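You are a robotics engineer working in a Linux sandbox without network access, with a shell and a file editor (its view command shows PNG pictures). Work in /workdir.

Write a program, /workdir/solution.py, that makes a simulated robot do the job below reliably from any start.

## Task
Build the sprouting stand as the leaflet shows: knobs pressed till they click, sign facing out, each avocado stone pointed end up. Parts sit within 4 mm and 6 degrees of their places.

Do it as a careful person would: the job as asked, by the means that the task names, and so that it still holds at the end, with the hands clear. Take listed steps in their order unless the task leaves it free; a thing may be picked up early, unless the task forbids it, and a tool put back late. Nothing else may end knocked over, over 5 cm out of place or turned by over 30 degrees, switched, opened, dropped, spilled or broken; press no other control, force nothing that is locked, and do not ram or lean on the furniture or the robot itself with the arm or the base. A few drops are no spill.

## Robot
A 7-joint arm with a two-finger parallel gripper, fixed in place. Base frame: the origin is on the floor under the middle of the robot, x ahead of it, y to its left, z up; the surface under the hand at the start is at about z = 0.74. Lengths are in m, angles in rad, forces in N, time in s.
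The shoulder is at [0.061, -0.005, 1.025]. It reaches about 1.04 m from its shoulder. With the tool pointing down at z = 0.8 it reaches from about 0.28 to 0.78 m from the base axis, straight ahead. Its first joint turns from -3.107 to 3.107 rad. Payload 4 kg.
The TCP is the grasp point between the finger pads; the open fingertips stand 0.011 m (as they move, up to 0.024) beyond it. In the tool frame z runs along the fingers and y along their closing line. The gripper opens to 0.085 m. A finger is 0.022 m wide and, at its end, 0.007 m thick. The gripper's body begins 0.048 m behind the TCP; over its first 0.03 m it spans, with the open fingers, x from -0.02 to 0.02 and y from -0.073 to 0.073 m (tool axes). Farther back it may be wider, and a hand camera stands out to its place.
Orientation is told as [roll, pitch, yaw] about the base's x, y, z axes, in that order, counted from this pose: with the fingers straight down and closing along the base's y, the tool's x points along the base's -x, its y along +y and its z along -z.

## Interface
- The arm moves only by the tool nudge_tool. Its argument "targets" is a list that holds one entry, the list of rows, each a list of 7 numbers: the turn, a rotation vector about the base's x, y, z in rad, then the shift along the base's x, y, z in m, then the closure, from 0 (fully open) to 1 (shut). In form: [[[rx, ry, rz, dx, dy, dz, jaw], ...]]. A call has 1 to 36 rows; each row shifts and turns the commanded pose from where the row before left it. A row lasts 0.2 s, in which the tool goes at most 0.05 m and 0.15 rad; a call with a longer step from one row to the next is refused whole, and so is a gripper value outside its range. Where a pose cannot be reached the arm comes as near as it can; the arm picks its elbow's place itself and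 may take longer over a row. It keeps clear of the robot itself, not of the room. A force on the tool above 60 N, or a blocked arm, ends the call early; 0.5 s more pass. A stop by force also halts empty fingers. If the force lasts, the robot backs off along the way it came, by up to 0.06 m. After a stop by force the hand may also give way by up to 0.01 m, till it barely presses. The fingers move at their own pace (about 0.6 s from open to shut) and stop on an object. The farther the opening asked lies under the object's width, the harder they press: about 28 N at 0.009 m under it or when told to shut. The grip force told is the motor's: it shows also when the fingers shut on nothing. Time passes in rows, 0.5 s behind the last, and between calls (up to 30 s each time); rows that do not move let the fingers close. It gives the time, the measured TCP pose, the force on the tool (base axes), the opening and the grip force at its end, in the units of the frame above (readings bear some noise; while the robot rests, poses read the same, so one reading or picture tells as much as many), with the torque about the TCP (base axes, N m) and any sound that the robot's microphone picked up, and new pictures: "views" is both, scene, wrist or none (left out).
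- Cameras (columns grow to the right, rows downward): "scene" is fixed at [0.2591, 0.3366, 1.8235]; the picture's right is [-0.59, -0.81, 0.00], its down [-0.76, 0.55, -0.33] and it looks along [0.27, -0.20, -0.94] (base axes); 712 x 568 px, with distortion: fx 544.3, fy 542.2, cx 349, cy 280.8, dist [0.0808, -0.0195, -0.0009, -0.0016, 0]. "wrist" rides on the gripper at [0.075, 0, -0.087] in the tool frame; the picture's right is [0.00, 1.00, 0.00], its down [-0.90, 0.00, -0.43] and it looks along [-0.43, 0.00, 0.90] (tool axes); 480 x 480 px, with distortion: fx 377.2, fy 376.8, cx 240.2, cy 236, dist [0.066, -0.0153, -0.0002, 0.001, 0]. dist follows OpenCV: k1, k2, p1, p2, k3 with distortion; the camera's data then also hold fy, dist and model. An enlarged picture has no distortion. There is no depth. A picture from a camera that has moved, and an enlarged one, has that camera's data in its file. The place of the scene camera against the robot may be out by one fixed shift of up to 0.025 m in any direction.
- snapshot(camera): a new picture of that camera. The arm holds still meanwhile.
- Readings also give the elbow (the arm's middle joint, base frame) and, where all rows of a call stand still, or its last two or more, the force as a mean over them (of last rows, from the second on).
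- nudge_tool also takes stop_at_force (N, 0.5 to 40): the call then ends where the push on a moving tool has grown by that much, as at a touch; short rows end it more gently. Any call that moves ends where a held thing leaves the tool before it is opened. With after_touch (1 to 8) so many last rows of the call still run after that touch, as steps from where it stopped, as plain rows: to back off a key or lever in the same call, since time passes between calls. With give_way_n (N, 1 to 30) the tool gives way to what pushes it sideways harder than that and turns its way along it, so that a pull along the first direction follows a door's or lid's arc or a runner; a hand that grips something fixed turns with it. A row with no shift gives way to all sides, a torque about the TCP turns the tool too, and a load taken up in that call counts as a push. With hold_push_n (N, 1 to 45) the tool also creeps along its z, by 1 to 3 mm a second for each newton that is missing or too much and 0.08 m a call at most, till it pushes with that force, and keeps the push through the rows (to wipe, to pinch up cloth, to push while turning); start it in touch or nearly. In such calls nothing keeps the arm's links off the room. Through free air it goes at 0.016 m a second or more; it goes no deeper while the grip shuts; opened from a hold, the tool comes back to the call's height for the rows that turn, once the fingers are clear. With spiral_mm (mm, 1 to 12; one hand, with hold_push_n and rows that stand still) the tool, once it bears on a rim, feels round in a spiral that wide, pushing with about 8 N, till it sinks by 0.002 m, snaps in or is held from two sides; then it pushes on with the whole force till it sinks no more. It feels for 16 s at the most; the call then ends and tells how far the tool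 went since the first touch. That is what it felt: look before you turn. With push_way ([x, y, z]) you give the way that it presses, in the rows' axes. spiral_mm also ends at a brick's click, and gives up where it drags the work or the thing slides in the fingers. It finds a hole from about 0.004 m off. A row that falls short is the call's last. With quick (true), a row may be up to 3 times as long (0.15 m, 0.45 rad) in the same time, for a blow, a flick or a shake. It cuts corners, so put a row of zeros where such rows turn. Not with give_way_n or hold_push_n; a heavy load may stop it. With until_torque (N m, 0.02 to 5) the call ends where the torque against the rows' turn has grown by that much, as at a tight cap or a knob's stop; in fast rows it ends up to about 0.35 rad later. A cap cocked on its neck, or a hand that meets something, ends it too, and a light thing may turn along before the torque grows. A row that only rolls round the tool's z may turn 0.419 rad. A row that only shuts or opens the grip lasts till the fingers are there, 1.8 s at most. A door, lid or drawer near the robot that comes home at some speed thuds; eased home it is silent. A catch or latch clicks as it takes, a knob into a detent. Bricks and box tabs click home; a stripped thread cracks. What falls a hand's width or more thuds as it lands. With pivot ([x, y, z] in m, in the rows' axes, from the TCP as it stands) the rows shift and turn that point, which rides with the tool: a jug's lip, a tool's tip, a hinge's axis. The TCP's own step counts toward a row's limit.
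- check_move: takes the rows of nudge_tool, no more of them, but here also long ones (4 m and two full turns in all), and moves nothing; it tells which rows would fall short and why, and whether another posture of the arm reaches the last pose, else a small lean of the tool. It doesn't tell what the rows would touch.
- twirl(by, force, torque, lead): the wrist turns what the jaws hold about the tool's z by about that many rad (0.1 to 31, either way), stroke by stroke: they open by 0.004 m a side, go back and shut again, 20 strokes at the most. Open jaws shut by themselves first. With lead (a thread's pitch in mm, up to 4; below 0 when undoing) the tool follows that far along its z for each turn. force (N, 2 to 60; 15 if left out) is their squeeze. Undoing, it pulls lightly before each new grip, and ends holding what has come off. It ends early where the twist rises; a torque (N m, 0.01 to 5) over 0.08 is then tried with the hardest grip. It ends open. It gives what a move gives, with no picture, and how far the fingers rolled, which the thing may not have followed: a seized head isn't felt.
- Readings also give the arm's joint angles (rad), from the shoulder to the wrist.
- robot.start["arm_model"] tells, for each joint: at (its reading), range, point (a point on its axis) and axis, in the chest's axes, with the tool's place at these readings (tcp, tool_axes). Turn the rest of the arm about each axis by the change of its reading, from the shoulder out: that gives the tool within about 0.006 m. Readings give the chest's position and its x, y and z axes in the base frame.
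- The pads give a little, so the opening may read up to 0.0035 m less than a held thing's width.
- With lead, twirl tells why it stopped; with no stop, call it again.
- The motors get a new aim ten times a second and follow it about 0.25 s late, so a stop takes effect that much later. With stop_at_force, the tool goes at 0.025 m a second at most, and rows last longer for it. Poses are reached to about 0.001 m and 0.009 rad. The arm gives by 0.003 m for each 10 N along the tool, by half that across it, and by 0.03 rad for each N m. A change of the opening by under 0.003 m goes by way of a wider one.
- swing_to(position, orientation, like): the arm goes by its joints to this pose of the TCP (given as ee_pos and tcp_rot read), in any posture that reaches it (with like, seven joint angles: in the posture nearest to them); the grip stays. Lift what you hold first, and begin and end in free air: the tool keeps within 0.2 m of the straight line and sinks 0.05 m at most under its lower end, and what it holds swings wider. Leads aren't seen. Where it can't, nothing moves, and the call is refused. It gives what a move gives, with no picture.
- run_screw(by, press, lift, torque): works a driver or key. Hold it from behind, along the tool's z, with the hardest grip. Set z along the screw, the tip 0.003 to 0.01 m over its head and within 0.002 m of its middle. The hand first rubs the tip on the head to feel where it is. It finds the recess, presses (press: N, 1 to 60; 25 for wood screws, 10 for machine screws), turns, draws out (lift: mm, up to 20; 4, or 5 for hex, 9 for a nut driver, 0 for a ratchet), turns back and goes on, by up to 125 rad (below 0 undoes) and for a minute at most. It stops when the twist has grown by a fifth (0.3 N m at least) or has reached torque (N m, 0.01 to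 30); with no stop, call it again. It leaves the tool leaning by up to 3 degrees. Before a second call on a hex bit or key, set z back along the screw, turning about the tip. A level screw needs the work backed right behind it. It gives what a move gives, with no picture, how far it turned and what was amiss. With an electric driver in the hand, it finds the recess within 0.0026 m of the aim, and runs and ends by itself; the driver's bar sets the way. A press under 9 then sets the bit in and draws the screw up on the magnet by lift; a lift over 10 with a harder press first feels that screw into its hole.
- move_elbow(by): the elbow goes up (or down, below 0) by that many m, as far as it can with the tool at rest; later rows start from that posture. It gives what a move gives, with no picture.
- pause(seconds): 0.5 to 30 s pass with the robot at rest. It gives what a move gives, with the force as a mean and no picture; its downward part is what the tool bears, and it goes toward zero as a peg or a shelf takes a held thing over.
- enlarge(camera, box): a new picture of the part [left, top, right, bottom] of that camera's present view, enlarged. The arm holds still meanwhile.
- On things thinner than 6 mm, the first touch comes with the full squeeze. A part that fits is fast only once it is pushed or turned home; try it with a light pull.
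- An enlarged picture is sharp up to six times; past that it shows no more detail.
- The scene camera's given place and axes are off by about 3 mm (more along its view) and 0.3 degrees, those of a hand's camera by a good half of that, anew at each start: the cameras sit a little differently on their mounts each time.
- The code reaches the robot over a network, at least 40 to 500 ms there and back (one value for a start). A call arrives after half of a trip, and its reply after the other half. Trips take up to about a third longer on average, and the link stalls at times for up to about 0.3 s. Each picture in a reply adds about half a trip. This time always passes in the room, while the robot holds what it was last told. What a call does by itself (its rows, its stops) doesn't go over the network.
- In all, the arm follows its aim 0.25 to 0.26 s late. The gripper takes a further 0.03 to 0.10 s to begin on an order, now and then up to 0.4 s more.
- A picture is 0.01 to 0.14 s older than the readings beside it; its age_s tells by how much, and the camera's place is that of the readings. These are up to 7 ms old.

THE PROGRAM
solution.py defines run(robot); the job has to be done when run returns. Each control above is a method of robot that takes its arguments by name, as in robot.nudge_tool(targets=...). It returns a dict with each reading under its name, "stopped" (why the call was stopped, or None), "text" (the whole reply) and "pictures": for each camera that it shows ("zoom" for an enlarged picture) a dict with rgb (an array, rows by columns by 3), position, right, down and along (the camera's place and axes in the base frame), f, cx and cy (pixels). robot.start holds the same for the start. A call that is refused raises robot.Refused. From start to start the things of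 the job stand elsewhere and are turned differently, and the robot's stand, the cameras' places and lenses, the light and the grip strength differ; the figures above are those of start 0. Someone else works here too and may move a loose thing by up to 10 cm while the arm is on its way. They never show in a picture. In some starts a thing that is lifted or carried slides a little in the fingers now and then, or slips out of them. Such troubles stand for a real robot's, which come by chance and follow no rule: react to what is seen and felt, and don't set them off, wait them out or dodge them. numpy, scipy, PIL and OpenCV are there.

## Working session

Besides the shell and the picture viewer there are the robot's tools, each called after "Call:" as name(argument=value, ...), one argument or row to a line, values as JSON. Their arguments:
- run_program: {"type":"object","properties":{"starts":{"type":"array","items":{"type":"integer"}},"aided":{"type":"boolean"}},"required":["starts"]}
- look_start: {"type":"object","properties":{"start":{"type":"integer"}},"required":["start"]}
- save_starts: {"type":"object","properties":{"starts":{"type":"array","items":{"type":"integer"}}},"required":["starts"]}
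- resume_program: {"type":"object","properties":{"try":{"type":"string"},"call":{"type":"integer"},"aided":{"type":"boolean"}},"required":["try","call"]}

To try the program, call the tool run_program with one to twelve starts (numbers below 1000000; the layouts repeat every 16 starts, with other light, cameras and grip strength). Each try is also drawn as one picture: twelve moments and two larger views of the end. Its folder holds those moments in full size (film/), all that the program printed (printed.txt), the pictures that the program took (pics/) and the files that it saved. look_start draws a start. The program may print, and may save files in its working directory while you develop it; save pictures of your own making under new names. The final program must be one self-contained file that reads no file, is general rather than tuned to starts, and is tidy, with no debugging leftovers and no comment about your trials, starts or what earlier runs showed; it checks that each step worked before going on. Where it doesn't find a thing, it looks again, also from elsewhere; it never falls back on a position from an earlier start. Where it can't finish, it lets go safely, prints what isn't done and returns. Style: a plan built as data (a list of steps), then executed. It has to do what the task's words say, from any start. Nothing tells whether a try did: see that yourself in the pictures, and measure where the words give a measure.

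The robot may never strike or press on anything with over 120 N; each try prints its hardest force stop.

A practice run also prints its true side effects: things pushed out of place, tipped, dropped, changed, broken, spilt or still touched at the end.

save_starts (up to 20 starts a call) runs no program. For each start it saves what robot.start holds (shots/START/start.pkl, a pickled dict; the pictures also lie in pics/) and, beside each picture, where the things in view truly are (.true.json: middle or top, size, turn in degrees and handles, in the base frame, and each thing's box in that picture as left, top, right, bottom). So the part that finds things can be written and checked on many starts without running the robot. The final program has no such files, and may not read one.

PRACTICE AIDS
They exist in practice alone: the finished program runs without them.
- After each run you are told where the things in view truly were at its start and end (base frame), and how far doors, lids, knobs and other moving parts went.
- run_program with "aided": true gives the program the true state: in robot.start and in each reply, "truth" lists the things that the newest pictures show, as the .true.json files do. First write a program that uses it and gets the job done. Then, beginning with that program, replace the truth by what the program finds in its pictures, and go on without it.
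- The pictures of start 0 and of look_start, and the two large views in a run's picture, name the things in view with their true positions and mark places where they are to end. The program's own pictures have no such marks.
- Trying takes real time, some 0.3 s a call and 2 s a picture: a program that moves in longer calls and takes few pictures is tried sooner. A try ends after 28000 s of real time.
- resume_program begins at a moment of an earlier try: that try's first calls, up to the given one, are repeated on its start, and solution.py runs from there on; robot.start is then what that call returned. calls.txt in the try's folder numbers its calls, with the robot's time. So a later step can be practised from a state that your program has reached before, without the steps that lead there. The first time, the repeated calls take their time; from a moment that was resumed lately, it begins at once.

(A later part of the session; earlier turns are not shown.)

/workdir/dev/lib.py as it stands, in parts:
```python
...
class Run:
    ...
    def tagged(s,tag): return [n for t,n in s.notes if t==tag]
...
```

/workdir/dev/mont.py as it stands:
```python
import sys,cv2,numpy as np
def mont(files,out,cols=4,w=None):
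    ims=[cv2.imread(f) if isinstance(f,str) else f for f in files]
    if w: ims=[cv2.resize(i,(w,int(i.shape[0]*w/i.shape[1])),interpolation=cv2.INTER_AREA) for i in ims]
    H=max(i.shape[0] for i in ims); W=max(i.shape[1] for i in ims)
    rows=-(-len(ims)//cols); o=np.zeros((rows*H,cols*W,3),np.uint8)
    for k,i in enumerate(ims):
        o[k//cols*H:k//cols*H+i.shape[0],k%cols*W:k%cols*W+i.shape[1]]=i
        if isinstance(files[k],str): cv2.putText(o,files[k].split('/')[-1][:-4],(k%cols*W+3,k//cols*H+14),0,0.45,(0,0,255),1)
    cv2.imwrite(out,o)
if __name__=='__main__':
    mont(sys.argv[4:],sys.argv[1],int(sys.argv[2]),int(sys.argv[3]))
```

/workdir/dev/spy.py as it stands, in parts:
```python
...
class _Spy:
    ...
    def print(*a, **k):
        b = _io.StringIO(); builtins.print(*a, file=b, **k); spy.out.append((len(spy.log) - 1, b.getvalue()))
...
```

```bash
cd /workdir; cat src/e_fit.py src/f_find.py
```

```text
# ---------------------------------------------------------------- fitting shapes to pictures

@dataclass(eq=False)
class Part:
    kind: str
    place: np.ndarray
    seated: bool = False

    @property
    def shape(self):
        return SHAPES[self.kind]

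    @property
    def middle(self):
        return apply(self.place, self.shape.middle)

    @property
    def axis(self):
        return self.place[:3, 2]

    def distance(self, points):
        return self.shape.distance(apply(inverse(self.place), points))

    def moved(self, change):
        """This part shifted by change[:3] and turned about its middle by change[3:]."""
        rotation = turn(change[3:]) @ self.place[:3, :3]
        return Part(self.kind, pose(self.middle + change[:3] - rotation @ self.shape.middle, rotation))


def freedom(shifts, turns, axes=np.eye(3)):
    """The motions that a fit may make, one standard deviation each: mm along and degrees about these axes."""
    return block_diag(axes * np.multiply(shifts, MM), axes * np.multiply(turns, DEG))


ON_TABLE = freedom((6, 6, 0.1), (0.05, 0.05, 5))
UPRIGHT = freedom((6, 6, 3), (0.1, 0.1, 5))
LOOSE = freedom((6, 6, 6), (8, 8, 8))


def unhidden(points, view, others):
    """Which of the points the view shows, past the hand and past the other parts."""
    seen = view.shows(points)
    for other in others:
        if seen.any():
            into = inverse(other.place)
            seen[seen] = ~other.shape.hides(apply(into, points[seen]), apply(into, view.eye[:3, 3]))
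    return seen


def outline(part, view, others=(), spacing=4):
    """The part's edges that the view shows: points in the room, and the edges' normals in the picture."""
    spacing = min(spacing * view.pixel_size(part.middle), max(part.shape.radius / 5, 2 * MM))
    points, tangents = part.shape.edges(apply(inverse(part.place), view.eye[:3, 3]), spacing)
    points, tangents = apply(part.place, points), tangents @ part.place[:3, :3].T
    way = (view.project(points + spacing * tangents) - view.project(points))
    seen = np.linalg.norm(way, axis=1) > 0.3 * spacing / view.pixel_size(part.middle)
    seen[seen] = unhidden(points[seen], view, others)
    return points[seen], unit(way[seen])[:, ::-1] * [1, -1]


def edges_across(view, points, normals, reach):
    """All edges within reach along each point's normal: offsets in pixels, contrasts, and strengths (0 to 1)."""
    offsets = np.arange(-np.ceil(2 * reach), np.ceil(2 * reach) + 1) / 2
    contrast = view.contrast(view.project(points), normals, offsets)
    before, here, after = contrast[:, :-2], contrast[:, 1:-1], contrast[:, 2:]
    between = np.clip(0.25 * (before - after) / np.minimum(before - 2 * here + after, -1e-9), -0.25, 0.25)
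    return offsets[1:-1] + between, here, (here > before) * (here >= after) * here ** 2 / (here ** 2 + FAINT ** 2)


def nearest_edges(view, points, normals, reach):
    """For each point, the offset and the strength of the likeliest edge."""
    offsets, contrasts, strengths = edges_across(view, points, normals, reach)
    best = np.arange(len(points)), (strengths * contrasts ** 0.25 * np.exp(-(offsets / reach) ** 2)).argmax(axis=1)
    return offsets[best], strengths[best]


def edge_terms(part, view, others, reach):
    """Misses in pixels, their weights, and how they change with the part's pose and with the camera's."""
    points, normals = outline(part, view, others)
    if len(points) < 3:
        return np.zeros(0), np.zeros(0), np.zeros((0, 12))
    misses, weights = nearest_edges(view, points, normals, reach)
    eye = view.eye
    local = (points - eye[:3, 3]) @ eye[:3, :3]
    slope = normals * view.focal / local[:, 2:]
    slope = np.c_[slope, -np.sum(slope * local[:, :2], axis=1) / local[:, 2]]
    pull = slope @ eye[:3, :3].T
    return misses, weights, np.c_[pull, np.cross(points - part.middle, pull), -slope, -np.cross(local, slope)]


def settle(misses, weights, slopes, so_far, scale):
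    """The robust least-squares step, for unknowns that each have a prior of one standard deviation."""
    step = np.zeros(len(so_far))
    for spread in scale * np.array([4, 2, 1.4, 1, 1]):
        weighted = slopes.T * weights / (1 + ((misses - slopes @ step) / spread) ** 2) ** 2
        step = np.linalg.solve(weighted @ slopes + np.eye(len(step)), weighted @ misses - so_far)
    return step


def fit(part, views, motions, others=(), reaches=(5, 3, 2, 1.5)):
    """The part moved so that its edges lie on those of the pictures."""
    so_far, fitted = np.zeros(motions.shape[1]), part
    for reach in reaches if views else ():
        misses, weights, slopes = map(np.concatenate, zip(*(edge_terms(fitted, v, others, reach) for v in views)))
        so_far += settle(misses, weights, slopes[:, :6] @ motions, so_far, 0.25 + 0.3 * reach)
        fitted = part.moved(motions @ so_far)
    return fitted


def support(part, views, others=()):
    """The share of the part's edges that the pictures show, less chance hits, and how many points that rests on."""
    total, count = 0.0, 0
    for view in views:
        points, normals = outline(part, view, others)
        if len(points):
            offsets, _, strengths = edges_across(view, points, normals, 7)
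            hits = [(strengths * np.exp(-((offsets - shift) / 1.2) ** 2)).max(axis=1).sum() for shift in (0, -4.5, 4.5)]
            total, count = total + hits[0] - 0.4 * (hits[1] + hits[2]), count + len(points)
    return total / (count + 4), count


def calibrate(camera, base, views, others=()):
    """Fits the camera's place on the tool and the base together; returns the base."""
    motions = block_diag(freedom((6, 6, 3), (0.1, 0.1, 3)), freedom((3, 3, 3), (0.4, 0.4, 0.4)))
    so_far, fitted, mount = np.zeros(12), base, camera.mount
    for reach in (8, 6, 4, 3, 2, 1.5, 1.5):
        misses, weights, slopes = map(np.concatenate, zip(*(edge_terms(fitted, v, others, reach) for v in views)))
        so_far += settle(misses, weights, slopes @ motions, so_far, 0.25 + 0.3 * reach)
        change = motions @ so_far
        fitted, camera.mount = base.moved(change[:6]), mount @ pose(change[6:9], turn(change[9:]))
    return fitted


# ---------------------------------------------------------------- finding parts

WORK_AREA = np.array([[0.15, -0.42], [1.02, 0.82]])
LYING = {"board": [about_y(np.pi / 2)], "sign": [turn([np.pi / 2, 0, 0])], "knob": [about_y(87 * DEG)],
         "beaker": [about_y(np.pi / 2)], "collar": [about_y(62 * DEG), about_y(np.pi / 2)],
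         "stone": [about_y(np.pi / 2)]}


def yawed(shape, rotations):
    """These rotations at all headings, in steps that suit the shape's size."""
    count = int(np.clip(shape.radius / (1.1 * MM), 12, 90))
    return [about_z(yaw) @ rotation for rotation in rotations
            for yaw in np.arange(1 if shape.round and abs(rotation[2, 2]) > 0.999 else count) * 2 * np.pi / count]


def attitudes(kind, tier):
    """Rotations and heights over the table to try: as laid out (tier 0), fallen flat (1), fallen anyhow (2)."""
    shape = SHAPES[kind]
    if tier == 0:
        levels = {"board": [5], "sign": [5], "deck": [2, 13], "stone": [0, 4]}.get(kind, [0])
        rotations = yawed(shape, [np.eye(3)])
        return rotations[:len(rotations) if kind == "base" else (len(rotations) + 1) // 2], np.array(levels) * MM
    flat = [np.eye(3)] + LYING.get(kind, []) + [about_y(np.pi)] * shape.round
    if tier == 1:
        return yawed(shape, flat), np.array([0, 14, 30]) * MM
    if shape.round:
        return yawed(shape, [about_y(angle * DEG) for angle in range(0, 181, 18)]), np.array([0, 14, 30, 90]) * MM
    tilts = [turn(np.eye(3)[axis] * angle * DEG) for axis in (0, 1) for angle in (-72, -54, -36, -18, 18, 36, 54, 72)]
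    tilts = tilts[1:7] + [about_y(angle * DEG) for angle in (-18, -9, 9, 18)] if kind == "deck" else tilts
    return yawed(shape, [tilt @ flat[-1] for tilt in tilts]), np.array([0, 14, 30]) * MM


def colour_share(kind, points, views):
    """For sets of points (last axis but one), the share of their sightings that have this kind's colour."""
    hits = sightings = 0
    for view in views:
        cells = view.cells(view.project(points))
        hits, sightings = hits + view.coloured(kind)[cells].sum(axis=-1), sightings + view.free[cells].sum(axis=-1)
    return hits / np.maximum(sightings, 0.6 * points.shape[-2])


def edge_share(part, shifts, views):
    """How well the edges of the part, shifted by each of these, meet edges in the pictures."""
    total, weight = np.zeros(len(shifts)), np.zeros(len(shifts))
    for view in views:
        spacing = max(part.shape.radius / 6, 3 * MM)
        points, tangents = part.shape.edges(apply(inverse(part.place), view.eye[:3, 3]), spacing)
        points, tangents = apply(part.place, points), tangents @ part.place[:3, :3].T
        way = view.project(points + MM * tangents) - view.project(points)
        sizes = np.minimum(np.linalg.norm(way, axis=1) * view.pixel_size(part.middle) / MM, 1)
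        bins = np.round(np.arctan2(way[:, 0], -way[:, 1]) * 8 / np.pi).astype(int) % 8
        rows, columns = view.cells(view.project(points + shifts[:, None]))
        total += view.edge_maps[bins, rows, columns] @ sizes / sizes.sum()
        weight += view.free[rows, columns] @ sizes / sizes.sum()
    return total / (weight + 0.5)


def table_area(views, table):
    """The work area, cut down to the table between its front edge and the wall."""
    grid = np.mgrid[0.1:WORK_AREA[1, 0] + 0.05:0.005, -0.3:0.6:0.01, table:table + 1].reshape(3, -1, 90).transpose(1, 2, 0)
    on_table = grid[colour_share("table", grid, views) > 0.2, 0, 0]
    return np.array([[on_table.min() + 0.01, WORK_AREA[0, 1]], [on_table.max() - 0.025, WORK_AREA[1, 1]]])


def guesses(kind, views, table, tier, area):
    """The best coarse matches, as (score, part), the best first."""
    shape, found = SHAPES[kind], []
    rotations, levels = attitudes(kind, tier)
    step = 4 * MM if shape.radius < 0.08 else 7 * MM
    for corner in product(*(np.arange(low, high, 0.14) for low, high in area.T)):
        centre = np.array([*np.add(corner, 0.07), table])
        spots = np.mgrid[-0.07:0.0699:step, -0.07:0.0699:step, 0:1].reshape(3, -1).T
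        seeing = [view for view in views if view.shows(centre + spots[::37]).mean() > 0.15]
        seeing = sorted(seeing, key=lambda view: -view.shows(centre + spots[::37]).mean())[:4]
        spots = spots[((centre + spots)[:, :2] < area[1]).all(axis=1)]
        if seeing and len(spots):
            around = np.mgrid[-1:2, -1:2, 0:1].reshape(3, -1).T * min(shape.size[:2].max() / 2.5, 0.026)
            spots = spots[np.any([colour_share(kind, centre + spots[:, None] + around + UP * height, seeing) > 0.06
                                  for height in (levels[:, None] + [0.005, shape.middle[2]]).ravel()], axis=0)]
        for rotation, level in product(rotations, levels) if seeing and len(spots) else ():
            place = pose(centre - rotation @ shape.middle, rotation)
            part = Part(kind, raised(place, table + level - apply(place, shape.hull)[:, 2].min()))
            shifts = spots
            for count, least in ((5, 0.25), (20, 0.45)):
                scores = colour_share(kind, apply(part.place, shape.inside[:count]) + shifts[:, None], seeing)
                shifts, scores = shifts[scores > least], scores[scores > least] * (0.1 if shape.clear else 0.5)
            if len(shifts):
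                scores = scores + edge_share(part, shifts, seeing)
                for _ in range(3):
                    best = scores.argmax()
                    found.append((scores[best], Part(kind, shifted(part.place, shifts[best]))))
                    scores[np.linalg.norm(shifts - shifts[best], axis=1) < 0.02] = -1
    return sorted(found, key=lambda guess: -guess[0])


def overlap(part, other):
    """Whether the two would take up the same room."""
    if length(part.middle - other.middle) > part.shape.radius + other.shape.radius:
        return False
    depth = other.distance(apply(part.place, part.shape.inside))
    if part.kind == other.kind:
        return length(part.middle - other.middle) < 0.8 * part.shape.size.min() or (depth < 0).mean() > 0.1
    return (depth < -2 * MM).mean() > 0.35


def belief(part, views, others):
    """How well the pictures bear out the part, by edges and colour; None if they hardly show its place."""
    share, count = support(part, views, others)
    if count < 15:
        return None
    points = apply(part.place, part.shape.inside)
    hits = np.concatenate([view.coloured(part.kind)[view.cells(view.project(points))][unhidden(points, view, others)]
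                           for view in views] + [[0.5]])
    return share * min(1.0, hits.mean() / 0.6)


def search(kind, views, table, others, tier=0, area=WORK_AREA):
    """Fitted candidates that leave the known parts their room, as (belief, part), the best first."""
    tried, results = [], []
    for score, guess in guesses(kind, views, table, tier, area):
        near = [other for other in tried if length(other.middle - guess.middle) < 0.015]
        if (len(near) >= (2, 8, 12)[tier] or any(overlap(guess, other) for other in others)
                or any(length(turn_of(other.place[:3, :3].T @ guess.place[:3, :3])) < 0.3 for other in near)):
            continue
        if len(tried) >= (12, 30, 40)[tier] or score < 0.12:
            break
        tried.append(guess)
        seeing = [view for view in views if view.shows(apply(guess.place, guess.shape.inside)).mean() > 0.3]
        motions = LOOSE if tier or kind == "deck" else UPRIGHT if kind in ("stone", "base") else ON_TABLE
        part = fit(guess, seeing, motions, others, (7, 5, 3, 2, 1.5))
        results.append((belief(part, seeing, others) or 0.0, part))
    kept = []
    for share, part in sorted(results, key=lambda result: -result[0]):
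        if not any(overlap(part, other) for other in [*others, *(other for _, other in kept)]):
            kept.append((share, part))
    return kept
```

```bash
cd /workdir; cat src/g_world.py dev/spy.py dev/lib.py
```

```text
# ---------------------------------------------------------------- the room

CELL = 5 * MM
FIXTURE_HEIGHT = 14 * MM


def surface(blocks, spacing):
    """Points on the faces of these boxes."""
    points = []
    for block in blocks:
        axes = [np.linspace(-1, 1, 2 + int(2 * half / spacing)) for half in block.half]
        grid = np.stack(np.meshgrid(*axes), axis=-1).reshape(-1, 3)
        points.append(block.middle + block.half * grid[np.abs(grid).max(axis=1) == 1])
    return np.vstack(points)


@lru_cache(None)
def hand_points(opening):
    fingers = finger_blocks(opening)
    return np.vstack([surface(fingers[:4], 6 * MM), surface(fingers[4:], 13 * MM), surface(HAND_BLOCKS, 20 * MM)])


def disc(radius):
    size = 2 * int(round(radius / CELL)) + 1
    return cv2.getStructuringElement(cv2.MORPH_ELLIPSE, (size, size))


class World:
    """The parts that are known, and a height map of all else that stands on the table."""

    def __init__(self):
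        self.table, self.area, self.parts = 0.74, WORK_AREA, []
        self.grid = np.stack(np.meshgrid(*(np.arange(*ends, CELL) for ends in WORK_AREA.T), indexing="ij"), axis=-1)
        self.clutter = np.zeros(self.grid.shape[:2], np.float32)
        self.gaps = np.ones((*self.clutter.shape, 1))

    def of(self, kind):
        return [part for part in self.parts if part.kind == kind]

    def but(self, *parts):
        return [part for part in self.parts if part not in parts]

    def cells(self, points):
        indices = np.clip((points[..., :2] - WORK_AREA[0]) / CELL + 0.5, 0, np.array(self.clutter.shape) - 1)
        return indices[..., 0].astype(int), indices[..., 1].astype(int)

    def at_height(self, height):
        return np.dstack([self.grid, np.full(self.clutter.shape, self.table + height)])

    def heights(self, parts):
        heights = np.zeros_like(self.clutter)
        for part in parts:
            points = apply(part.place, np.vstack([part.shape.hull, part.shape.skin]))
            np.maximum.at(heights, self.cells(points), points[:, 2] - self.table)
        return heights

    def map_clutter(self, views):
        """Carves away all room through which a picture shows the bare table; the rest is parts or clutter."""
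        bare = [cv2.erode(view.coloured("table").astype(np.uint8), np.ones((5, 5))) > 0 for view in views]
        standing = self.grid[..., 0] > self.area[0, 0] + 0.015
        heights = np.zeros_like(self.clutter)
        for height in np.arange(CELL, 0.3, CELL):
            points = self.at_height(height - CELL / 2)[standing]
            standing[standing] = ~np.any([m[v.cells(v.project(points))] for m, v in zip(bare, views)], axis=0)
            heights[standing] = height
        tan = cv2.dilate(np.uint8(colour_share("rack", self.at_height(0.012)[:, :, None], views) > 0.45), disc(0.01))
        tan = ndimage.binary_closing(tan, disc(0.02)) & (cv2.dilate(heights, disc(0.02)) < 0.2)
        heights[tan] = np.minimum(heights[tan], FIXTURE_HEIGHT)
        explained = cv2.dilate(self.heights(self.parts), disc(0.01)) > 0
        heights[explained] = 0
        labels, count = ndimage.label(heights > 0)
        apart = ndimage.distance_transform_edt(~explained) * CELL
        slivers = np.r_[False, ndimage.maximum(apart, labels, np.arange(1, count + 1)) < 0.012][labels]
        self.clutter = heights * ~slivers
        room = np.arange(0, 0.36, CELL) >= self.clutter[..., None] + np.where(self.clutter > 0, 1e-4, 0)[..., None]
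        self.gaps = (ndimage.distance_transform_edt(room) - ndimage.distance_transform_edt(~room) + ~room) * CELL

    def skyline(self, margin, *ignored):
        """The height that keeps this margin over all that stands on the table."""
        return self.table + margin + cv2.dilate(np.maximum(self.clutter, self.heights(self.but(*ignored))), disc(margin))

    def crowding(self, points, way_out, ignored):
        """The cost of having these points of the hand there and of getting them there; infinite if they hit."""
        if points[:, 2].min() < self.table:
            return np.inf
        voxels = (points - [*WORK_AREA[0], self.table]) / CELL
        gap = ndimage.map_coordinates(self.gaps, voxels.T, order=1, mode="nearest").min()
        cost = 1.5 * max(0.0, 1 - gap / 0.018) ** 2
        for part in self.but(ignored):
            near = points[(np.linalg.norm(points[:, :2] - part.middle[:2], axis=1) < part.shape.radius + 0.012)
                          & (points[:, 2] < apply(part.place, part.shape.hull)[:, 2].max() + 0.012)]
            if len(near):
                aside = part.distance(near + np.array([0, 0.008, 0.02, 0.04])[:, None, None] * way_out).min()
                cost += np.inf if aside < 0 else max(0.0, 1 - aside / 0.008) ** 2
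        return cost

    def free_spots(self, near, ignored):
        """A few places on the table with room to set a part down."""
        empty = np.maximum(self.clutter, self.heights(self.but(ignored))) == 0
        room = ndimage.distance_transform_edt(empty & (self.grid[..., 0] > self.area[0, 0])) * CELL
        merit = (np.minimum(room, 0.11) - 0.06 * np.linalg.norm(self.grid - near[:2], axis=-1)
                 - 0.5 * np.maximum(np.abs(np.linalg.norm(self.grid, axis=-1) - 0.58) - 0.05, 0)
                 - (room < min(ignored.shape.radius + 0.01, 0.07)))
        spots = []
        for _ in range(3):
            spots.append(np.r_[self.grid[np.unravel_index(merit.argmax(), merit.shape)], self.table])
            merit[np.linalg.norm(self.grid - spots[-1][:2], axis=-1) < 0.1] -= 0.5
        return spots


# ================================================================ development harness
import pickle as _pickle, sys as _sys, io as _io, time as _time, traceback as _tb
class _Spy:
    def __init__(s, robot, hide):
        s.r = robot; s.hide = hide; s.Refused = robot.Refused; s.log = []; s.out = []
        s.start = s.keep('start', {}, robot.start)
    def keep(s, name, kw, r):
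        e = {k: v for k, v in r.items() if k not in ('pictures', 'text')}
        e['call'] = name; e['kw'] = kw; e['cpu'] = _time.process_time()
        e['pictures'] = {k: {a: b for a, b in v.items() if a != 'rgb'} for k, v in (r.get('pictures') or {}).items()}
        e['text'] = '\n'.join(l for l in r['text'].split('\n') if not l.startswith('truth'))
        s.log.append(e); s.truth = r.get('truth')
        return {k: v for k, v in r.items() if not (s.hide and k == 'truth')}
    def __getattr__(s, name):
        def f(**kw):
            try: r = getattr(s.r, name)(**kw)
            except s.Refused as e:
                s.log.append(dict(call=name, kw=kw, refused=str(e), pictures={})); raise
            return s.keep(name, kw, r)
        return f
_inner = run
def run(robot):
    global print, SPY
    spy = SPY = _Spy(robot, globals().get('HIDE', True))
    import builtins
    def print(*a, **k):
        b = _io.StringIO(); builtins.print(*a, file=b, **k); spy.out.append((len(spy.log) - 1, b.getvalue()))
    try: _inner(spy)
    except Exception: print(_tb.format_exc())
    finally:
        _pickle.dump(dict(log=spy.log, out=spy.out, notes=globals().get('NOTES')), open('log.pkl', 'wb'))
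        open('out.txt', 'w').write(''.join(f'[{n}] {t}' for n, t in spy.out))
        builtins.print(spy.out[-1][1][-200:] if spy.out else '')
import glob,pickle,sys,os,time
_src=''.join(open(f).read() for f in sorted(glob.glob('/workdir/src/*.py')))
open('/workdir/dev/_all.py','w').write(_src) if not os.path.exists('/workdir/dev/_all.py') or open('/workdir/dev/_all.py').read()!=_src else None
sys.path.insert(0,'/workdir/dev')
from _all import *
import _all
from mont import mont
np.set_printoptions(precision=2,suppress=True,linewidth=170)
class Run:
    def __init__(s,pat):
        s.d=sorted(glob.glob('/workdir/runs/'+pat))[-1]; L=pickle.load(open(s.d+'/log.pkl','rb'))
        s.log,s.notes,s.out=L['log'],L['notes'],L['out']; s.camera=Camera(); s.cache={}
        s.files=dict(zip([n for n,e in enumerate(s.log) if n and e['pictures']],[f for f in sorted(glob.glob(s.d+'/pics/*.png'),key=lambda f:int(f.split('/')[-1].split('_')[0])) if '/000_' not in f]))
    def state(s,n):
        while 'ee_pos' not in s.log[n]: n-=1
        e=s.log[n]; return pose(e['ee_pos'],Rotation.from_euler('xyz',e['tcp_rot']).as_matrix()@FINGERS_DOWN),e['grip_width']
    def picture(s,n):
        k,p=list(s.log[n]['pictures'].items())[-1]
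        return dict(p,rgb=cv2.imread(s.files[n])[...,::-1].copy())
    def view(s,n):
        if n not in s.cache: s.cache[n]=View(s.camera,s.picture(n),*s.state(n)); s.cache[n].n=n
        return s.cache[n]
    def tagged(s,tag): return [n for t,n in s.notes if t==tag]
    def truth(s,ns,kind):
        res=[]
        for n in np.atleast_1d(ns):
            for t in s.log[n].get('truth') or []:
                if t['name'].endswith(kind) and all(length(np.array(t['centre'])-r['centre'])>.01 for r in res): res.append(t)
        return res
def tpose(t): return pose([*t['centre'][:2],t['centre'][2]-t['size'][2]/2],about_z(t['yaw']*DEG))
def draw(view,items,box=None,scale=3,mask=False,gain=1):
    """items: (kind,pose)"""
    im=np.clip(view.rgb[...,::-1]*gain,0,255).astype(np.uint8).copy()
    if mask: im[~view.free]=im[~view.free]//2+np.array([80,0,80],np.uint8)
    P=[]
    for k,T in items:
        sh=SHAPES[k] if isinstance(k,str) else k
        p,_=sh.edges(apply(inverse(T),view.eye[:3,3]),view.pixel_size(T[:3,3])*4); P.append(view.project(apply(T,p)))
    if box is None:
        u=P[0]; c=(u.min(0)+u.max(0))/2; h=max(np.ptp(u,axis=0).max()/2*1.25,25); box=(c[0]-h,c[1]-h,c[0]+h,c[1]+h); scale=scale*80/h
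    M=np.array([[scale,0,-box[0]*scale],[0,scale,-box[1]*scale]],float)
    o=cv2.warpAffine(im,M,(int(round((box[2]-box[0])*scale)),int(round((box[3]-box[1])*scale))),flags=cv2.INTER_CUBIC)
    for u in P:
        for x,y in u@M[:,:2].T+M[:,2]:
            if abs(x)<1e4 and abs(y)<1e4: cv2.circle(o,(int(x*8),int(y*8)),8,(255,0,255),-1,cv2.LINE_AA,3)
    cv2.putText(o,str(getattr(view,'n','')),(3,14),0,.5,(0,255,255),1)
    return o
RUNS=['010_start%d'%n for n in range(16,28)]
def calibrated(pat):
    r=Run(pat); ns=r.tagged('survey')+r.tagged('cal'); r.camera.balance([r.view(n) for n in r.tagged('survey')])
    r.base=calibrate(r.camera,Part('base',tpose(r.truth(ns,'base')[0])),[r.view(n) for n in ns]); return r
def true_world(r,clutter=True):
    ns=r.tagged('survey'); V=[r.view(n) for n in ns]; w=World(); w.table=r.base.place[2,3]; w.area=table_area(V,w.table)
    w.parts=[r.base]+[Part(k,tpose(t)) for k in SHAPES if k not in('base','rack') for t in r.truth([0]+ns,k)]
    b=min(w.of('board'),key=lambda p:p.middle[0]); T=b.place@pose([-.0017,0,-.005]); w.parts.append(Part('rack',T))
    d=w.of('deck')[0]; d.place=search('deck',V,w.table,[],0,np.array([d.middle[:2]-.02,d.middle[:2]+.02]))[0][1].place
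    if clutter: w.map_clutter(V+[r.view(n) for n in r.tagged('cal')])
    return w
def show_map(w,s=2):
    c=cv2.applyColorMap((np.sqrt(w.clutter/.3).clip(0,1)*255).astype(np.uint8),cv2.COLORMAP_JET); c[w.clutter==0]=40; c[w.heights(w.parts)>0]=255
    return cv2.resize(c[::-1,::-1],None,fx=s,fy=s,interpolation=0)
```

```bash
cd /workdir; cat dev/q3.py; echo ------; cat dev/q4.py; echo -----; cat dev/t7.py dev/t10.py dev/mont.py dev/calls.py; ls runs | tail -30; du -sh runs; df -h /workdir | tail -1
```

```text
HIDE=False
NOTES=[]
np.set_printoptions(precision=1,suppress=True,linewidth=170)
K=dict(board=(.056,[0,np.pi],.045,.06,.09),sign=(.004,[0,np.pi],.036,.048,.058),deck=(.058,[0,np.pi],-.004,.004,.008),knob=(.022,None,.003,.012,.021),
 beaker=(.044,None,.066,.08,.092),collar=(.054,None,.004,.014,.02),stone=(.038,None,.0155,.019,.046))
def run(robot):
    a=Arm(robot); log=[]
    def T(t): return pose([*t['centre'][:2],t['centre'][2]-t['size'][2]/2],about_z(t['yaw']*DEG))
    known={}
    for t in robot.start['truth']: known.setdefault(t['name'].split()[-1],[]).append(t)
    def upd(tr,k,i):
        c=[t for t in tr if t['name'].endswith(k) and t['foot_top_z'][0]<.756 and (k!='board' or t['foot_top_z'][0]<.748)]
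        if not c: print('  ## unseen',k); return
        t=min(c,key=lambda t:length(np.array(t['centre'])-known[k][i]['centre']))
        d=length(np.array(t['centre'])-known[k][i]['centre'])
        if d>.002: print('  ## moved',k,known[k][i]['centre'],'->',t['centre'],t['yaw'],t['tilt'])
        if d<.11: known[k][i]=t
    def shot(tag,box=None):
        r=robot.snapshot(camera='wrist') if box is None else robot.enlarge(camera='wrist',box=box)
        NOTES.append((tag,len(SPY.log)-1))
        return r['truth']
    seats=[('board',(.12,.008,.012)),('board',(-.12,.008,.012)),('sign',(0,-.0414,.012)),('deck',(0,.008,.082)),('knob',(.12,.008,.09)),('knob',(-.12,.008,.09))]+[(k,(x,.008,z)) for k,z in(('beaker',.03),('collar',.114),('stone',.119)) for x in(0,.072,-.072)]
    MOUNT=pose([.075,0,-.0874],about_y(-np.arcsin(.4313))@about_z(np.pi/2))
    def from_eye(eye,yaw,lean):
        R=tool_axes(yaw,lean); return pose(np.array(eye)-R@MOUNT[:3,3],R)
    def onto(p,d,yaw,lean):
        R=tool_axes(yaw,lean); return from_eye(np.array(p)-d*(R@MOUNT[:3,:3]@[0,-.12,1]),yaw,lean)
    S=[from_eye([.06+r*np.cos(b*DEG),r*np.sin(b*DEG),z],b*DEG+np.pi,l*DEG) for r,z,l,bs in((.42,1.19,15,(-25,0,25,50,72)),(.68,1.19,27,(52,36,19,2,-15))) for b in bs]
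    a.swing(S[0]); 
    for g in S:
        a.go(*a.sweep(a.aim,g),rest=2); shot('survey')
    B=T(known['base'][0]); c=apply(B,[0,0,.03]); az=np.arctan2(c[1],c[0]-.06)
    for dy,l in((-100,10),(-50,40),(0,0),(0,40),(50,15),(100,35)):
        g=onto(c,.31,az+np.pi+dy*DEG,l*DEG); print(dy,l,a.strain(g),g[:3,3])
        if np.isfinite(a.strain(g)): a.go(*a.sweep(a.aim,g),rest=2); shot('cal')
    used={}
    def travel(goal):
        up=a.aim.copy(); up[2,3]=max(.97,up[2,3]); g=goal.copy(); g[2,3]=.97
        a.go(up,*a.sweep(up,g),goal,rest=1,step=.048)
    for kind,seat in seats:
      try:
        i=used[kind]=used.get(kind,-1)+1
        w,yaws,zlow,hc,hh=K[kind]
        def held(tr,G):
            c=[t for t in tr if t['name'].endswith(kind)]; e=(a.tool@inverse(G)@[0,0,hh/2,1])[:3]
            if c:
                t=min(c,key=lambda t:length(t['centre']-e)); print('  held',a.tool[:3,:3].T@(t['centre']-e)*1e3,t['yaw'],t['tilt'],'w',round(a.opening*1e3,1))
        def plan():
            t=known[kind][i]; P=T(t); B=T(known['base'][0]); best=(np.inf,)
            for phi in (yaws or np.arange(0,6.28,np.pi/8)):
              for lean in np.arange(-20,55,5)*DEG:
                R=tool_axes(phi,lean); tip=zlow+.011*abs(np.sin(lean))
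                c=np.array([0,0,hc]); tipp=c+R[:,2]*(hc-tip)/np.cos(lean)
                G=pose(tipp-R[:,2]*fingertip(w),R)
                s1=a.strain(P@G)+a.strain(raised(P@G,.18))
                if not np.isfinite(s1): continue
                for al in ([0] if kind=='sign' else [0,np.pi] if yaws else np.array([0,np.pi])-phi):
                    D=B@pose(seat,about_z(al))
                    c=s1+a.strain(D@G)+abs(lean)*2
                    if not yaws:
                        for k2,l in known.items():
                            for o in l:
                                if o is not t and k2 in('beaker',):
                                    v=inverse(P@G)@[*o['centre'][:2],.83,1]
                                    if abs(v[0])<.06 and abs(v[1])<.1 or (0<v[0]<.12 and abs(v[1])<.04): c+=3
                    if c<best[0]: best=(c,P@G,D@G,lean,G)
            return best
        best=plan()
        if len(best)==1: print('NO PLAN',kind); continue
        NOTES.append(('part_'+kind,len(SPY.log)-1)); print('==',kind,known[kind][i]['centre'],'lean',round(best[3]/DEG),round(best[0],2))
        a.jaw=float(max(0,1-(w+.018)/FULL_OPENING))
        travel(raised(best[1],.06)); upd(shot('pre_'+kind),kind,i)
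        best=plan(); _,pick,put,lean,G=best
        travel(raised(pick,.06)) if length(pick[:2,3]-a.aim[:2,3])>.003 else None
        a.go(raised(pick,.02),pick,step=.02); a.trim(pick,.0008); held(a.reply['truth'],G)
        a.set_opening(w-.012,rest=0); a.holding=a.opening-.003; held(a.reply['truth'],G)
        a.go(raised(pick,.04),step=.02); held(a.reply['truth'],G)
        dep=dict(board=.018,sign=.018,deck=.02,knob=.012,beaker=.06,collar=.008,stone=.015)[kind]
        travel(raised(put,dep+.025))
        tr=shot('hand_'+kind); held(tr,G); upd(tr,'base',0)
        t=min([t for t in tr if t['name'].endswith(kind)],key=lambda t:length(t['centre']-a.tool[:3,3]))
        off=np.array(t['centre'])-(a.tool@inverse(G)@[0,0,hh/2,1])[:3]
        if length(off)>.0012: put=shifted(put,-off)
        pre=raised(put,dep+.003); a.go(pre,step=.02,rest=1); a.trim(pre)
        st=a.move(raised(put,-.004),step=.005,stop_at_force=6 if kind!='stone' else 3)
        print('  depth',(a.tool[:3,3]-put[:3,3])*1e3)
        if a.tool[2,3]-put[2,3]>.005 and kind in('board','sign','deck','beaker'):
            a.send(a.rest_rows(2),hold_push_n=10,spiral_mm=5,push_way=[0,0,-1]); a.aim=a.tool.copy(); print('  depth',(a.tool[:3,3]-put[:3,3])*1e3)
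        if kind=='knob':
            for F in (() if 'snap' in a.reply['text'] else (12,22)):
                a.move(raised(put,-.015),step=.003,stop_at_force=F); print('  depth',(a.tool[:3,3]-put[:3,3])*1e3)
                if 'snap' in a.reply['text']: break
        a.holding=None
        a.set_opening(w+.008,rest=0); a.go(raised(a.aim,.05),step=.03)
        tr=a.reply['truth']; B=T(known['base'][0])
        t=min([t for t in tr if t['name'].endswith(kind)],key=lambda t:length(t['centre']-a.tool[:3,3]))
        print('  rel',(inverse(B)@[*t['centre'],1])[:3]*1e3,t['yaw'],t['tilt'],t['foot_top_z'])
        if length((inverse(B)@[*t['centre'],1])[:3]-seat-UP*hh/2)>.008: print('FAILED')
      except Trouble as e:
        print('TROUBLE',e); a.holding=None; a.pause(); a.pause(); print([(t['centre'],t['yaw'],t['tilt']) for t in robot.snapshot(camera='scene')['truth'] if t['name'].endswith(kind)])
        a.set_opening(.07); a.go(raised(a.aim,.05))
    travel(pose([.4,-.1,1.05],tool_axes(np.pi)))
------
HIDE=False
NOTES=[]
np.set_printoptions(precision=1,suppress=True,linewidth=170)
K=dict(board=(.056,[0,np.pi],.045,.06,.09),sign=(.004,[0,np.pi],.036,.048,.058),deck=(.058,[0,np.pi],-.004,.004,.008),knob=(.022,None,.003,.012,.021),
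 beaker=(.044,None,.066,.08,.092),collar=(.054,None,.004,.014,.02),stone=(.038,None,.0155,.019,.046))
def run(robot):
    a=Arm(robot); log=[]
    def T(t): return pose([*t['centre'][:2],t['centre'][2]-t['size'][2]/2],about_z(t['yaw']*DEG))
    known={}
    for t in robot.start['truth']: known.setdefault(t['name'].split()[-1],[]).append(t)
    def upd(tr,k,i):
        c=[t for t in tr if t['name'].endswith(k) and t['foot_top_z'][0]<.756 and (k!='board' or t['foot_top_z'][0]<.748)]
        if not c: print('  ## unseen',k); return
        t=min(c,key=lambda t:length(np.array(t['centre'])-known[k][i]['centre']))
        d=length(np.array(t['centre'])-known[k][i]['centre'])
        if d>.002: print('  ## moved',k,known[k][i]['centre'],'->',t['centre'],t['yaw'],t['tilt'])
        if d<.11: known[k][i]=t
    def shot(tag,box=None):
        r=robot.snapshot(camera='wrist') if box is None else robot.enlarge(camera='wrist',box=box)
        NOTES.append((tag,len(SPY.log)-1))
        return r['truth']
    seats=[('board',(.12,.008,.012)),('board',(-.12,.008,.012)),('sign',(0,-.0414,.012)),('deck',(0,.008,.082)),('knob',(.12,.008,.09)),('knob',(-.12,.008,.09))]+[(k,(x,.008,z)) for k,z in(('beaker',.03),('collar',.114),('stone',.119)) for x in(0,.072,-.072)]
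    MOUNT=pose([.075,0,-.0874],about_y(-np.arcsin(.4313))@about_z(np.pi/2))
    def from_eye(eye,yaw,lean):
        R=tool_axes(yaw,lean); return pose(np.array(eye)-R@MOUNT[:3,3],R)
    def onto(p,d,yaw,lean):
        R=tool_axes(yaw,lean); return from_eye(np.array(p)-d*(R@MOUNT[:3,:3]@[0,-.12,1]),yaw,lean)
    S=[from_eye([.06+r*np.cos(b*DEG),r*np.sin(b*DEG),z],b*DEG+np.pi,l*DEG) for r,z,l,bs in((.42,1.19,15,(-25,0,25,50,72)),(.68,1.19,27,(52,36,19,2,-15))) for b in bs]
    a.swing(S[0]); 
    for g in S:
        a.go(*a.sweep(a.aim,g),rest=2); shot('survey')
    B=T(known['base'][0]); c=apply(B,[0,0,.03]); az=np.arctan2(c[1],c[0]-.06)
    for dy,l in((-100,10),(-50,40),(0,0),(0,40),(50,15),(100,35)):
        g=onto(c,.31,az+np.pi+dy*DEG,l*DEG); print(dy,l,a.strain(g),g[:3,3])
        if np.isfinite(a.strain(g)): a.go(*a.sweep(a.aim,g),rest=2); shot('cal')
    def zoom(tag,p,size,el,want=None):
        best=None
        for yaw in np.arange(0,360,10)*DEG:
            g=onto(p,.42,yaw,-(90-el-25.5)*DEG); st=a.strain(g)
            if g[0,3]>.66 or not np.isfinite(st) or a.wrist(g)[0]>.7: continue
            if want is not None: st=st*.1+abs(wrap(yaw-want))
            if best is None or st<best[0]: best=(st,g)
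        if best is None: print('none',tag); return
        g=best[1]; up=a.aim.copy(); up[2,3]=1.05; g2=g.copy(); g2[2,3]=1.05
        a.go(up,*a.sweep(up,g2),g,rest=2)
        l=apply(inverse(a.tool@MOUNT),p); u=l[:2]/l[2]*377+[240,236]; h=max(40,size/2/l[2]*377)
        shot(tag,[int(u[0]-h),int(u[1]-h),int(u[0]-h)+int(2*h),int(u[1]-h)+int(2*h)])
    for k,i,size in(('knob',1,.05),('collar',0,.08),('stone',2,.07),('stone',0,.16),('beaker',0,.13),('board',0,.2),('deck',0,.32)):
        for el in(22,60): zoom(k,np.array(known[k][i]['centre']),size,el)
-----
from lib import *
from multiprocessing import Pool
def job(p):
    cv2.setNumThreads(1)
    r=calibrated(p); ns=r.tagged('survey'); V=[r.view(n) for n in ns]; others=[]; o=p[-2:]; T0=time.time(); A=table_area(V,.74); o+=str(A[:,0])
    for k,c in(('base',1),('deck',1),('rack',1),('sign',1),('board',2),('collar',3),('stone',3),('knob',2),('beaker',3)):
        t0=time.time(); res=search(k,V,r.base.place[2,3],others,0,A); tr=r.truth(ns,k) if k!='rack' else []
        err=max([min(length(P.middle-t['centre']) for t in tr)*1e3 for s,P in res[:c]] or [99]) if tr else 0
        o+=f" |{k[:3]} "+' '.join('%2.0f'%(s*100) for s,P in res[:c])+'/%2.0f'%(res[c][0]*100 if len(res)>c else 0)+' e%.1f'%err
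        others+=[P for s,P in res[:c]]
    return o+' %.0fs'%(time.time()-T0)
with Pool(2) as P:
    for o in P.imap(job,RUNS): print(o)
from lib import *
ims=[]
for p in RUNS[:9]:
    w=true_world(calibrated(p)); ims.append(show_map(w))
mont(ims,'../pics/m1.png',3)
import sys,cv2,numpy as np
def mont(files,out,cols=4,w=None):
    ims=[cv2.imread(f) if isinstance(f,str) else f for f in files]
    if w: ims=[cv2.resize(i,(w,int(i.shape[0]*w/i.shape[1])),interpolation=cv2.INTER_AREA) for i in ims]
    H=max(i.shape[0] for i in ims); W=max(i.shape[1] for i in ims)
    rows=-(-len(ims)//cols); o=np.zeros((rows*H,cols*W,3),np.uint8)
    for k,i in enumerate(ims):
        o[k//cols*H:k//cols*H+i.shape[0],k%cols*W:k%cols*W+i.shape[1]]=i
        if isinstance(files[k],str): cv2.putText(o,files[k].split('/')[-1][:-4],(k%cols*W+3,k//cols*H+14),0,0.45,(0,0,255),1)
    cv2.imwrite(out,o)
if __name__=='__main__':
    mont(sys.argv[4:],sys.argv[1],int(sys.argv[2]),int(sys.argv[3]))
import sys,pickle,glob,numpy as np
np.set_printoptions(precision=1,suppress=True,linewidth=200)
def show(d,a,b,kind=None):
    L=pickle.load(open(glob.glob(d)[-1]+'/log.pkl','rb')); out={}
    for n,t in L['out']: out.setdefault(n,[]).append(t.strip()[:150])
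    ee=None
    for n,e in enumerate(L['log']):
        if 'ee_pos' in e: ee=np.array(e['ee_pos'])
        if a<=n<=b:
            kw={k:v for k,v in e['kw'].items() if k!='targets'}
            s=f"{n} {e['call'][:5]}"+(f"{len(e['kw']['targets'][0])}" if 'targets' in e['kw'] else '')+(' '+','.join(f'{k[:5]}={v}' for k,v in kw.items()) if e['call']=='nudge_tool' and kw else '')
            if 'ee_pos' in e: s+=f" t{e['clock']:.0f} {ee*1e3} F{np.array(e['wrist_force'])} w{e['grip_width']*1e3:.1f} {(e['stopped'] or '')[8:52]} {e.get('heard','')}"
            if 'refused' in e: s+=' REFUSED '+e['refused'][:100]
            if kind and e.get('truth'):
                c=[t for t in e['truth'] if t['name'].endswith(kind)]
                if c:
                    t=min(c,key=lambda t:np.linalg.norm(t['centre']-ee)); s+=f" | {(np.array(t['centre'])*1e3).round().astype(int)} y{t['yaw']:.0f} t{t['tilt']}"
            print(s)
            if not kind:
                for t in out.get(n,[]): print('     >',t)
if __name__=='__main__': show('runs/'+sys.argv[1],int(sys.argv[2]),int(sys.argv[3]),sys.argv[4] if len(sys.argv)>4 else None)
002_start0
003_start14
004_start14
005_start14
006_start13
007_start14
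008_start14
009_start14
009_start15
009_start2
009_start30
010_start16
010_start17
010_start18
010_start19
010_start20
010_start21
010_start22
010_start23
010_start24
010_start25
010_start26
010_start27
011_start19
467M	runs
/dev/vda        252G  1.9G   80G   3% /
```

View /workdir/start0/pics/000_scene.png

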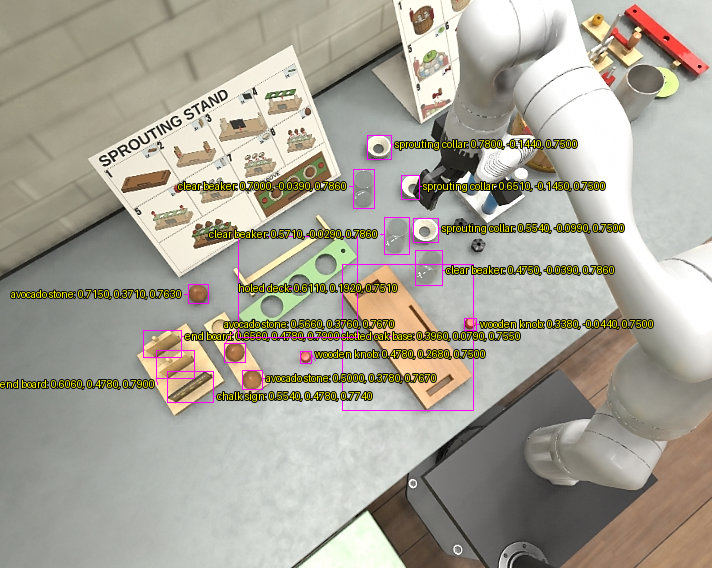

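```bash
cd /workdir/dev; export OMP_NUM_THREADS=1 OPENBLAS_NUM_THREADS=1; rm -f ../pics/m1.png; cat > /tmp/a.py <<'E'
from lib import *
r=Run('010_start18'); ns=r.tagged('survey')+r.tagged('cal')[:2]
mont([r.files[n] for n in ns],'../pics/m1.png',4,360)
E
PYTHONPATH=. python /tmp/a.py; python - <<'E'
import json,glob,numpy as np
for s in range(16):
    f=glob.glob(f'/workdir/shots/{s}/pics/*scene.true.json') or glob.glob(f'/workdir/shots/{s}/*scene.true.json')
    if not f: print(s,'none'); continue
    T=json.load(open(f[0])); T=T if isinstance(T,list) else list(T.values())[0]
    d={}
    for t in T: d.setdefault(t['name'].split()[-1],[]).append(t)
    print(s,' '.join(k[:3]+':'+';'.join('%.0f,%.0f'%(t['centre'][0]*100,t['centre'][1]*100)+('@%d'%t['yaw'] if k in('base','deck','sign') else '') for t in v) for k,v in d.items()))
E
```

```text
Traceback (most recent call last):
  File "/tmp/a.py", line 1, in <module>
    from lib import *
  File "/workdir/dev/lib.py", line 5, in <module>
    from _all import *
  File "/workdir/dev/_all.py", line 10, in <module>
    import cv2
ModuleNotFoundError: No module named 'cv2'
Traceback (most recent call last):
  File "<stdin>", line 7, in <module>
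TypeError: 'float' object is not iterable
```

```bash
cd /workdir/dev; export OMP_NUM_THREADS=1 OPENBLAS_NUM_THREADS=1; rm -f ../pics/m1.png; cat > a.py <<'E'
from lib import *
r=Run('010_start18'); ns=r.tagged('survey')+r.tagged('cal')[:2]
mont([r.files[n] for n in ns],'../pics/m1.png',4,360)
E
python a.py; python - <<'E'
import json,glob,numpy as np
for s in range(16):
    T=json.load(open(f'/workdir/shots/{s}/pics/000_scene.true.json'))['things']
    d={}
    for t in T: d.setdefault(t['name'].split()[-1],[]).append(t)
    print(s,' '.join(k[:3]+':'+';'.join('%.0f,%.0f'%(t['centre'][0]*100,t['centre'][1]*100)+('@%d'%t['yaw'] if k in('base','deck','sign') else '') for t in v) for k,v in d.items()))
E
```

```text
0 bas:40,8@-1 boa:61,48;66,48 sig:55,48@-90 dec:61,19@-86 bea:48,-4;57,-3;70,-4 col:55,-10;65,-14;78,-14 sto:50,38;57,38;72,37 kno:34,-4;48,27
1 bas:47,16@-167 boa:61,43;66,43 sig:56,43@-92 dec:74,13@-89 bea:38,-3;60,-3;70,-8 col:59,-14;74,-20;88,-18 sto:47,31;63,32;75,39 kno:51,-2;45,1
2 bas:55,29@-92 boa:46,61;50,58 sig:42,64@-123 dec:68,29@-95 bea:33,16;71,8;44,7 col:40,27;60,7;60,-3 sto:39,46;57,48;70,60 kno:42,39;51,7
3 bas:49,18@-135 boa:56,52;61,52 sig:51,52@-89 dec:70,11@-96 bea:62,-10;81,-19;77,-7 col:54,-6;34,-2;68,-17 sto:33,37;64,40;69,54 kno:30,10;43,-0
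4 bas:42,16@-60 boa:56,52;61,54 sig:51,51@-76 dec:68,18@-90 bea:53,-10;62,-2;74,-21 col:90,-7;72,-4;58,12 sto:47,38;53,38;67,39 kno:32,-7;54,-2
5 bas:47,23@-165 boa:57,54;61,52 sig:52,56@-111 dec:69,19@-92 bea:55,1;38,6;50,8 col:54,-8;64,-3;72,-15 sto:48,41;55,41;71,45 kno:46,0;38,-11
6 bas:39,22@-171 boa:44,52;49,54 sig:40,50@-65 dec:68,16@-87 bea:76,-20;68,-17;67,-7 col:52,-10;39,10;75,-11 sto:49,39;56,40;71,39 kno:60,-0;57,25
7 bas:52,30@-91 boa:46,61;51,60 sig:41,61@-92 dec:71,36@-92 bea:37,35;71,5;84,-2 col:59,-3;58,8;46,7 sto:42,48;48,48;66,62 kno:42,15;38,9
8 bas:56,29@-91 boa:47,62;52,63 sig:42,61@-77 dec:71,24@-98 bea:53,5;63,2;46,11 col:46,0;66,-6;76,-8 sto:48,49;55,48;63,59 kno:45,28;47,16
9 bas:44,13@-8 boa:60,49;65,49 sig:55,48@-85 dec:71,18@-84 bea:32,-8;67,-17;38,-1 col:68,-8;48,-3;88,-12 sto:33,36;54,31;72,45 kno:61,-7;38,-6
10 bas:54,24@-90 boa:47,58;52,58 sig:42,58@-93 dec:67,24@90 bea:72,4;59,-10;57,0 col:84,-5;40,17;70,-8 sto:39,42;57,43;72,49 kno:44,31;40,-1
11 bas:43,20@-16 boa:47,58;52,60 sig:42,56@-67 dec:68,24@-85 bea:87,-9;64,4;57,4 col:48,-4;61,-10;72,-4 sto:34,39;60,42;70,55 kno:40,1;45,4
12 bas:42,18@14 boa:47,55;52,54 sig:42,57@-108 dec:69,30@-104 bea:54,-6;52,33;52,3 col:72,-12;67,-3;87,-7 sto:45,42;52,42;63,58 kno:40,-3;44,4
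13 bas:48,12@-33 boa:56,49;61,47 sig:51,51@-112 dec:70,12@-90 bea:38,-15;64,-8;72,-11 col:55,-6;68,-20;78,-19 sto:43,36;50,36;66,30 kno:48,-15;60,-15
14 bas:55,22@-90 boa:55,57;60,56 sig:50,57@-93 dec:68,23@-92 bea:78,-9;41,7;39,-3 col:40,22;73,2;58,-4 sto:42,41;57,43;68,52 kno:40,34;69,-14
15 bas:57,23@-89 boa:53,54;58,55 sig:48,54@-85 dec:68,22@-90 bea:32,-4;66,2;67,-6 col:52,-3;41,21;74,-7 sto:41,38;64,42;78,56 kno:46,8;48,17
```

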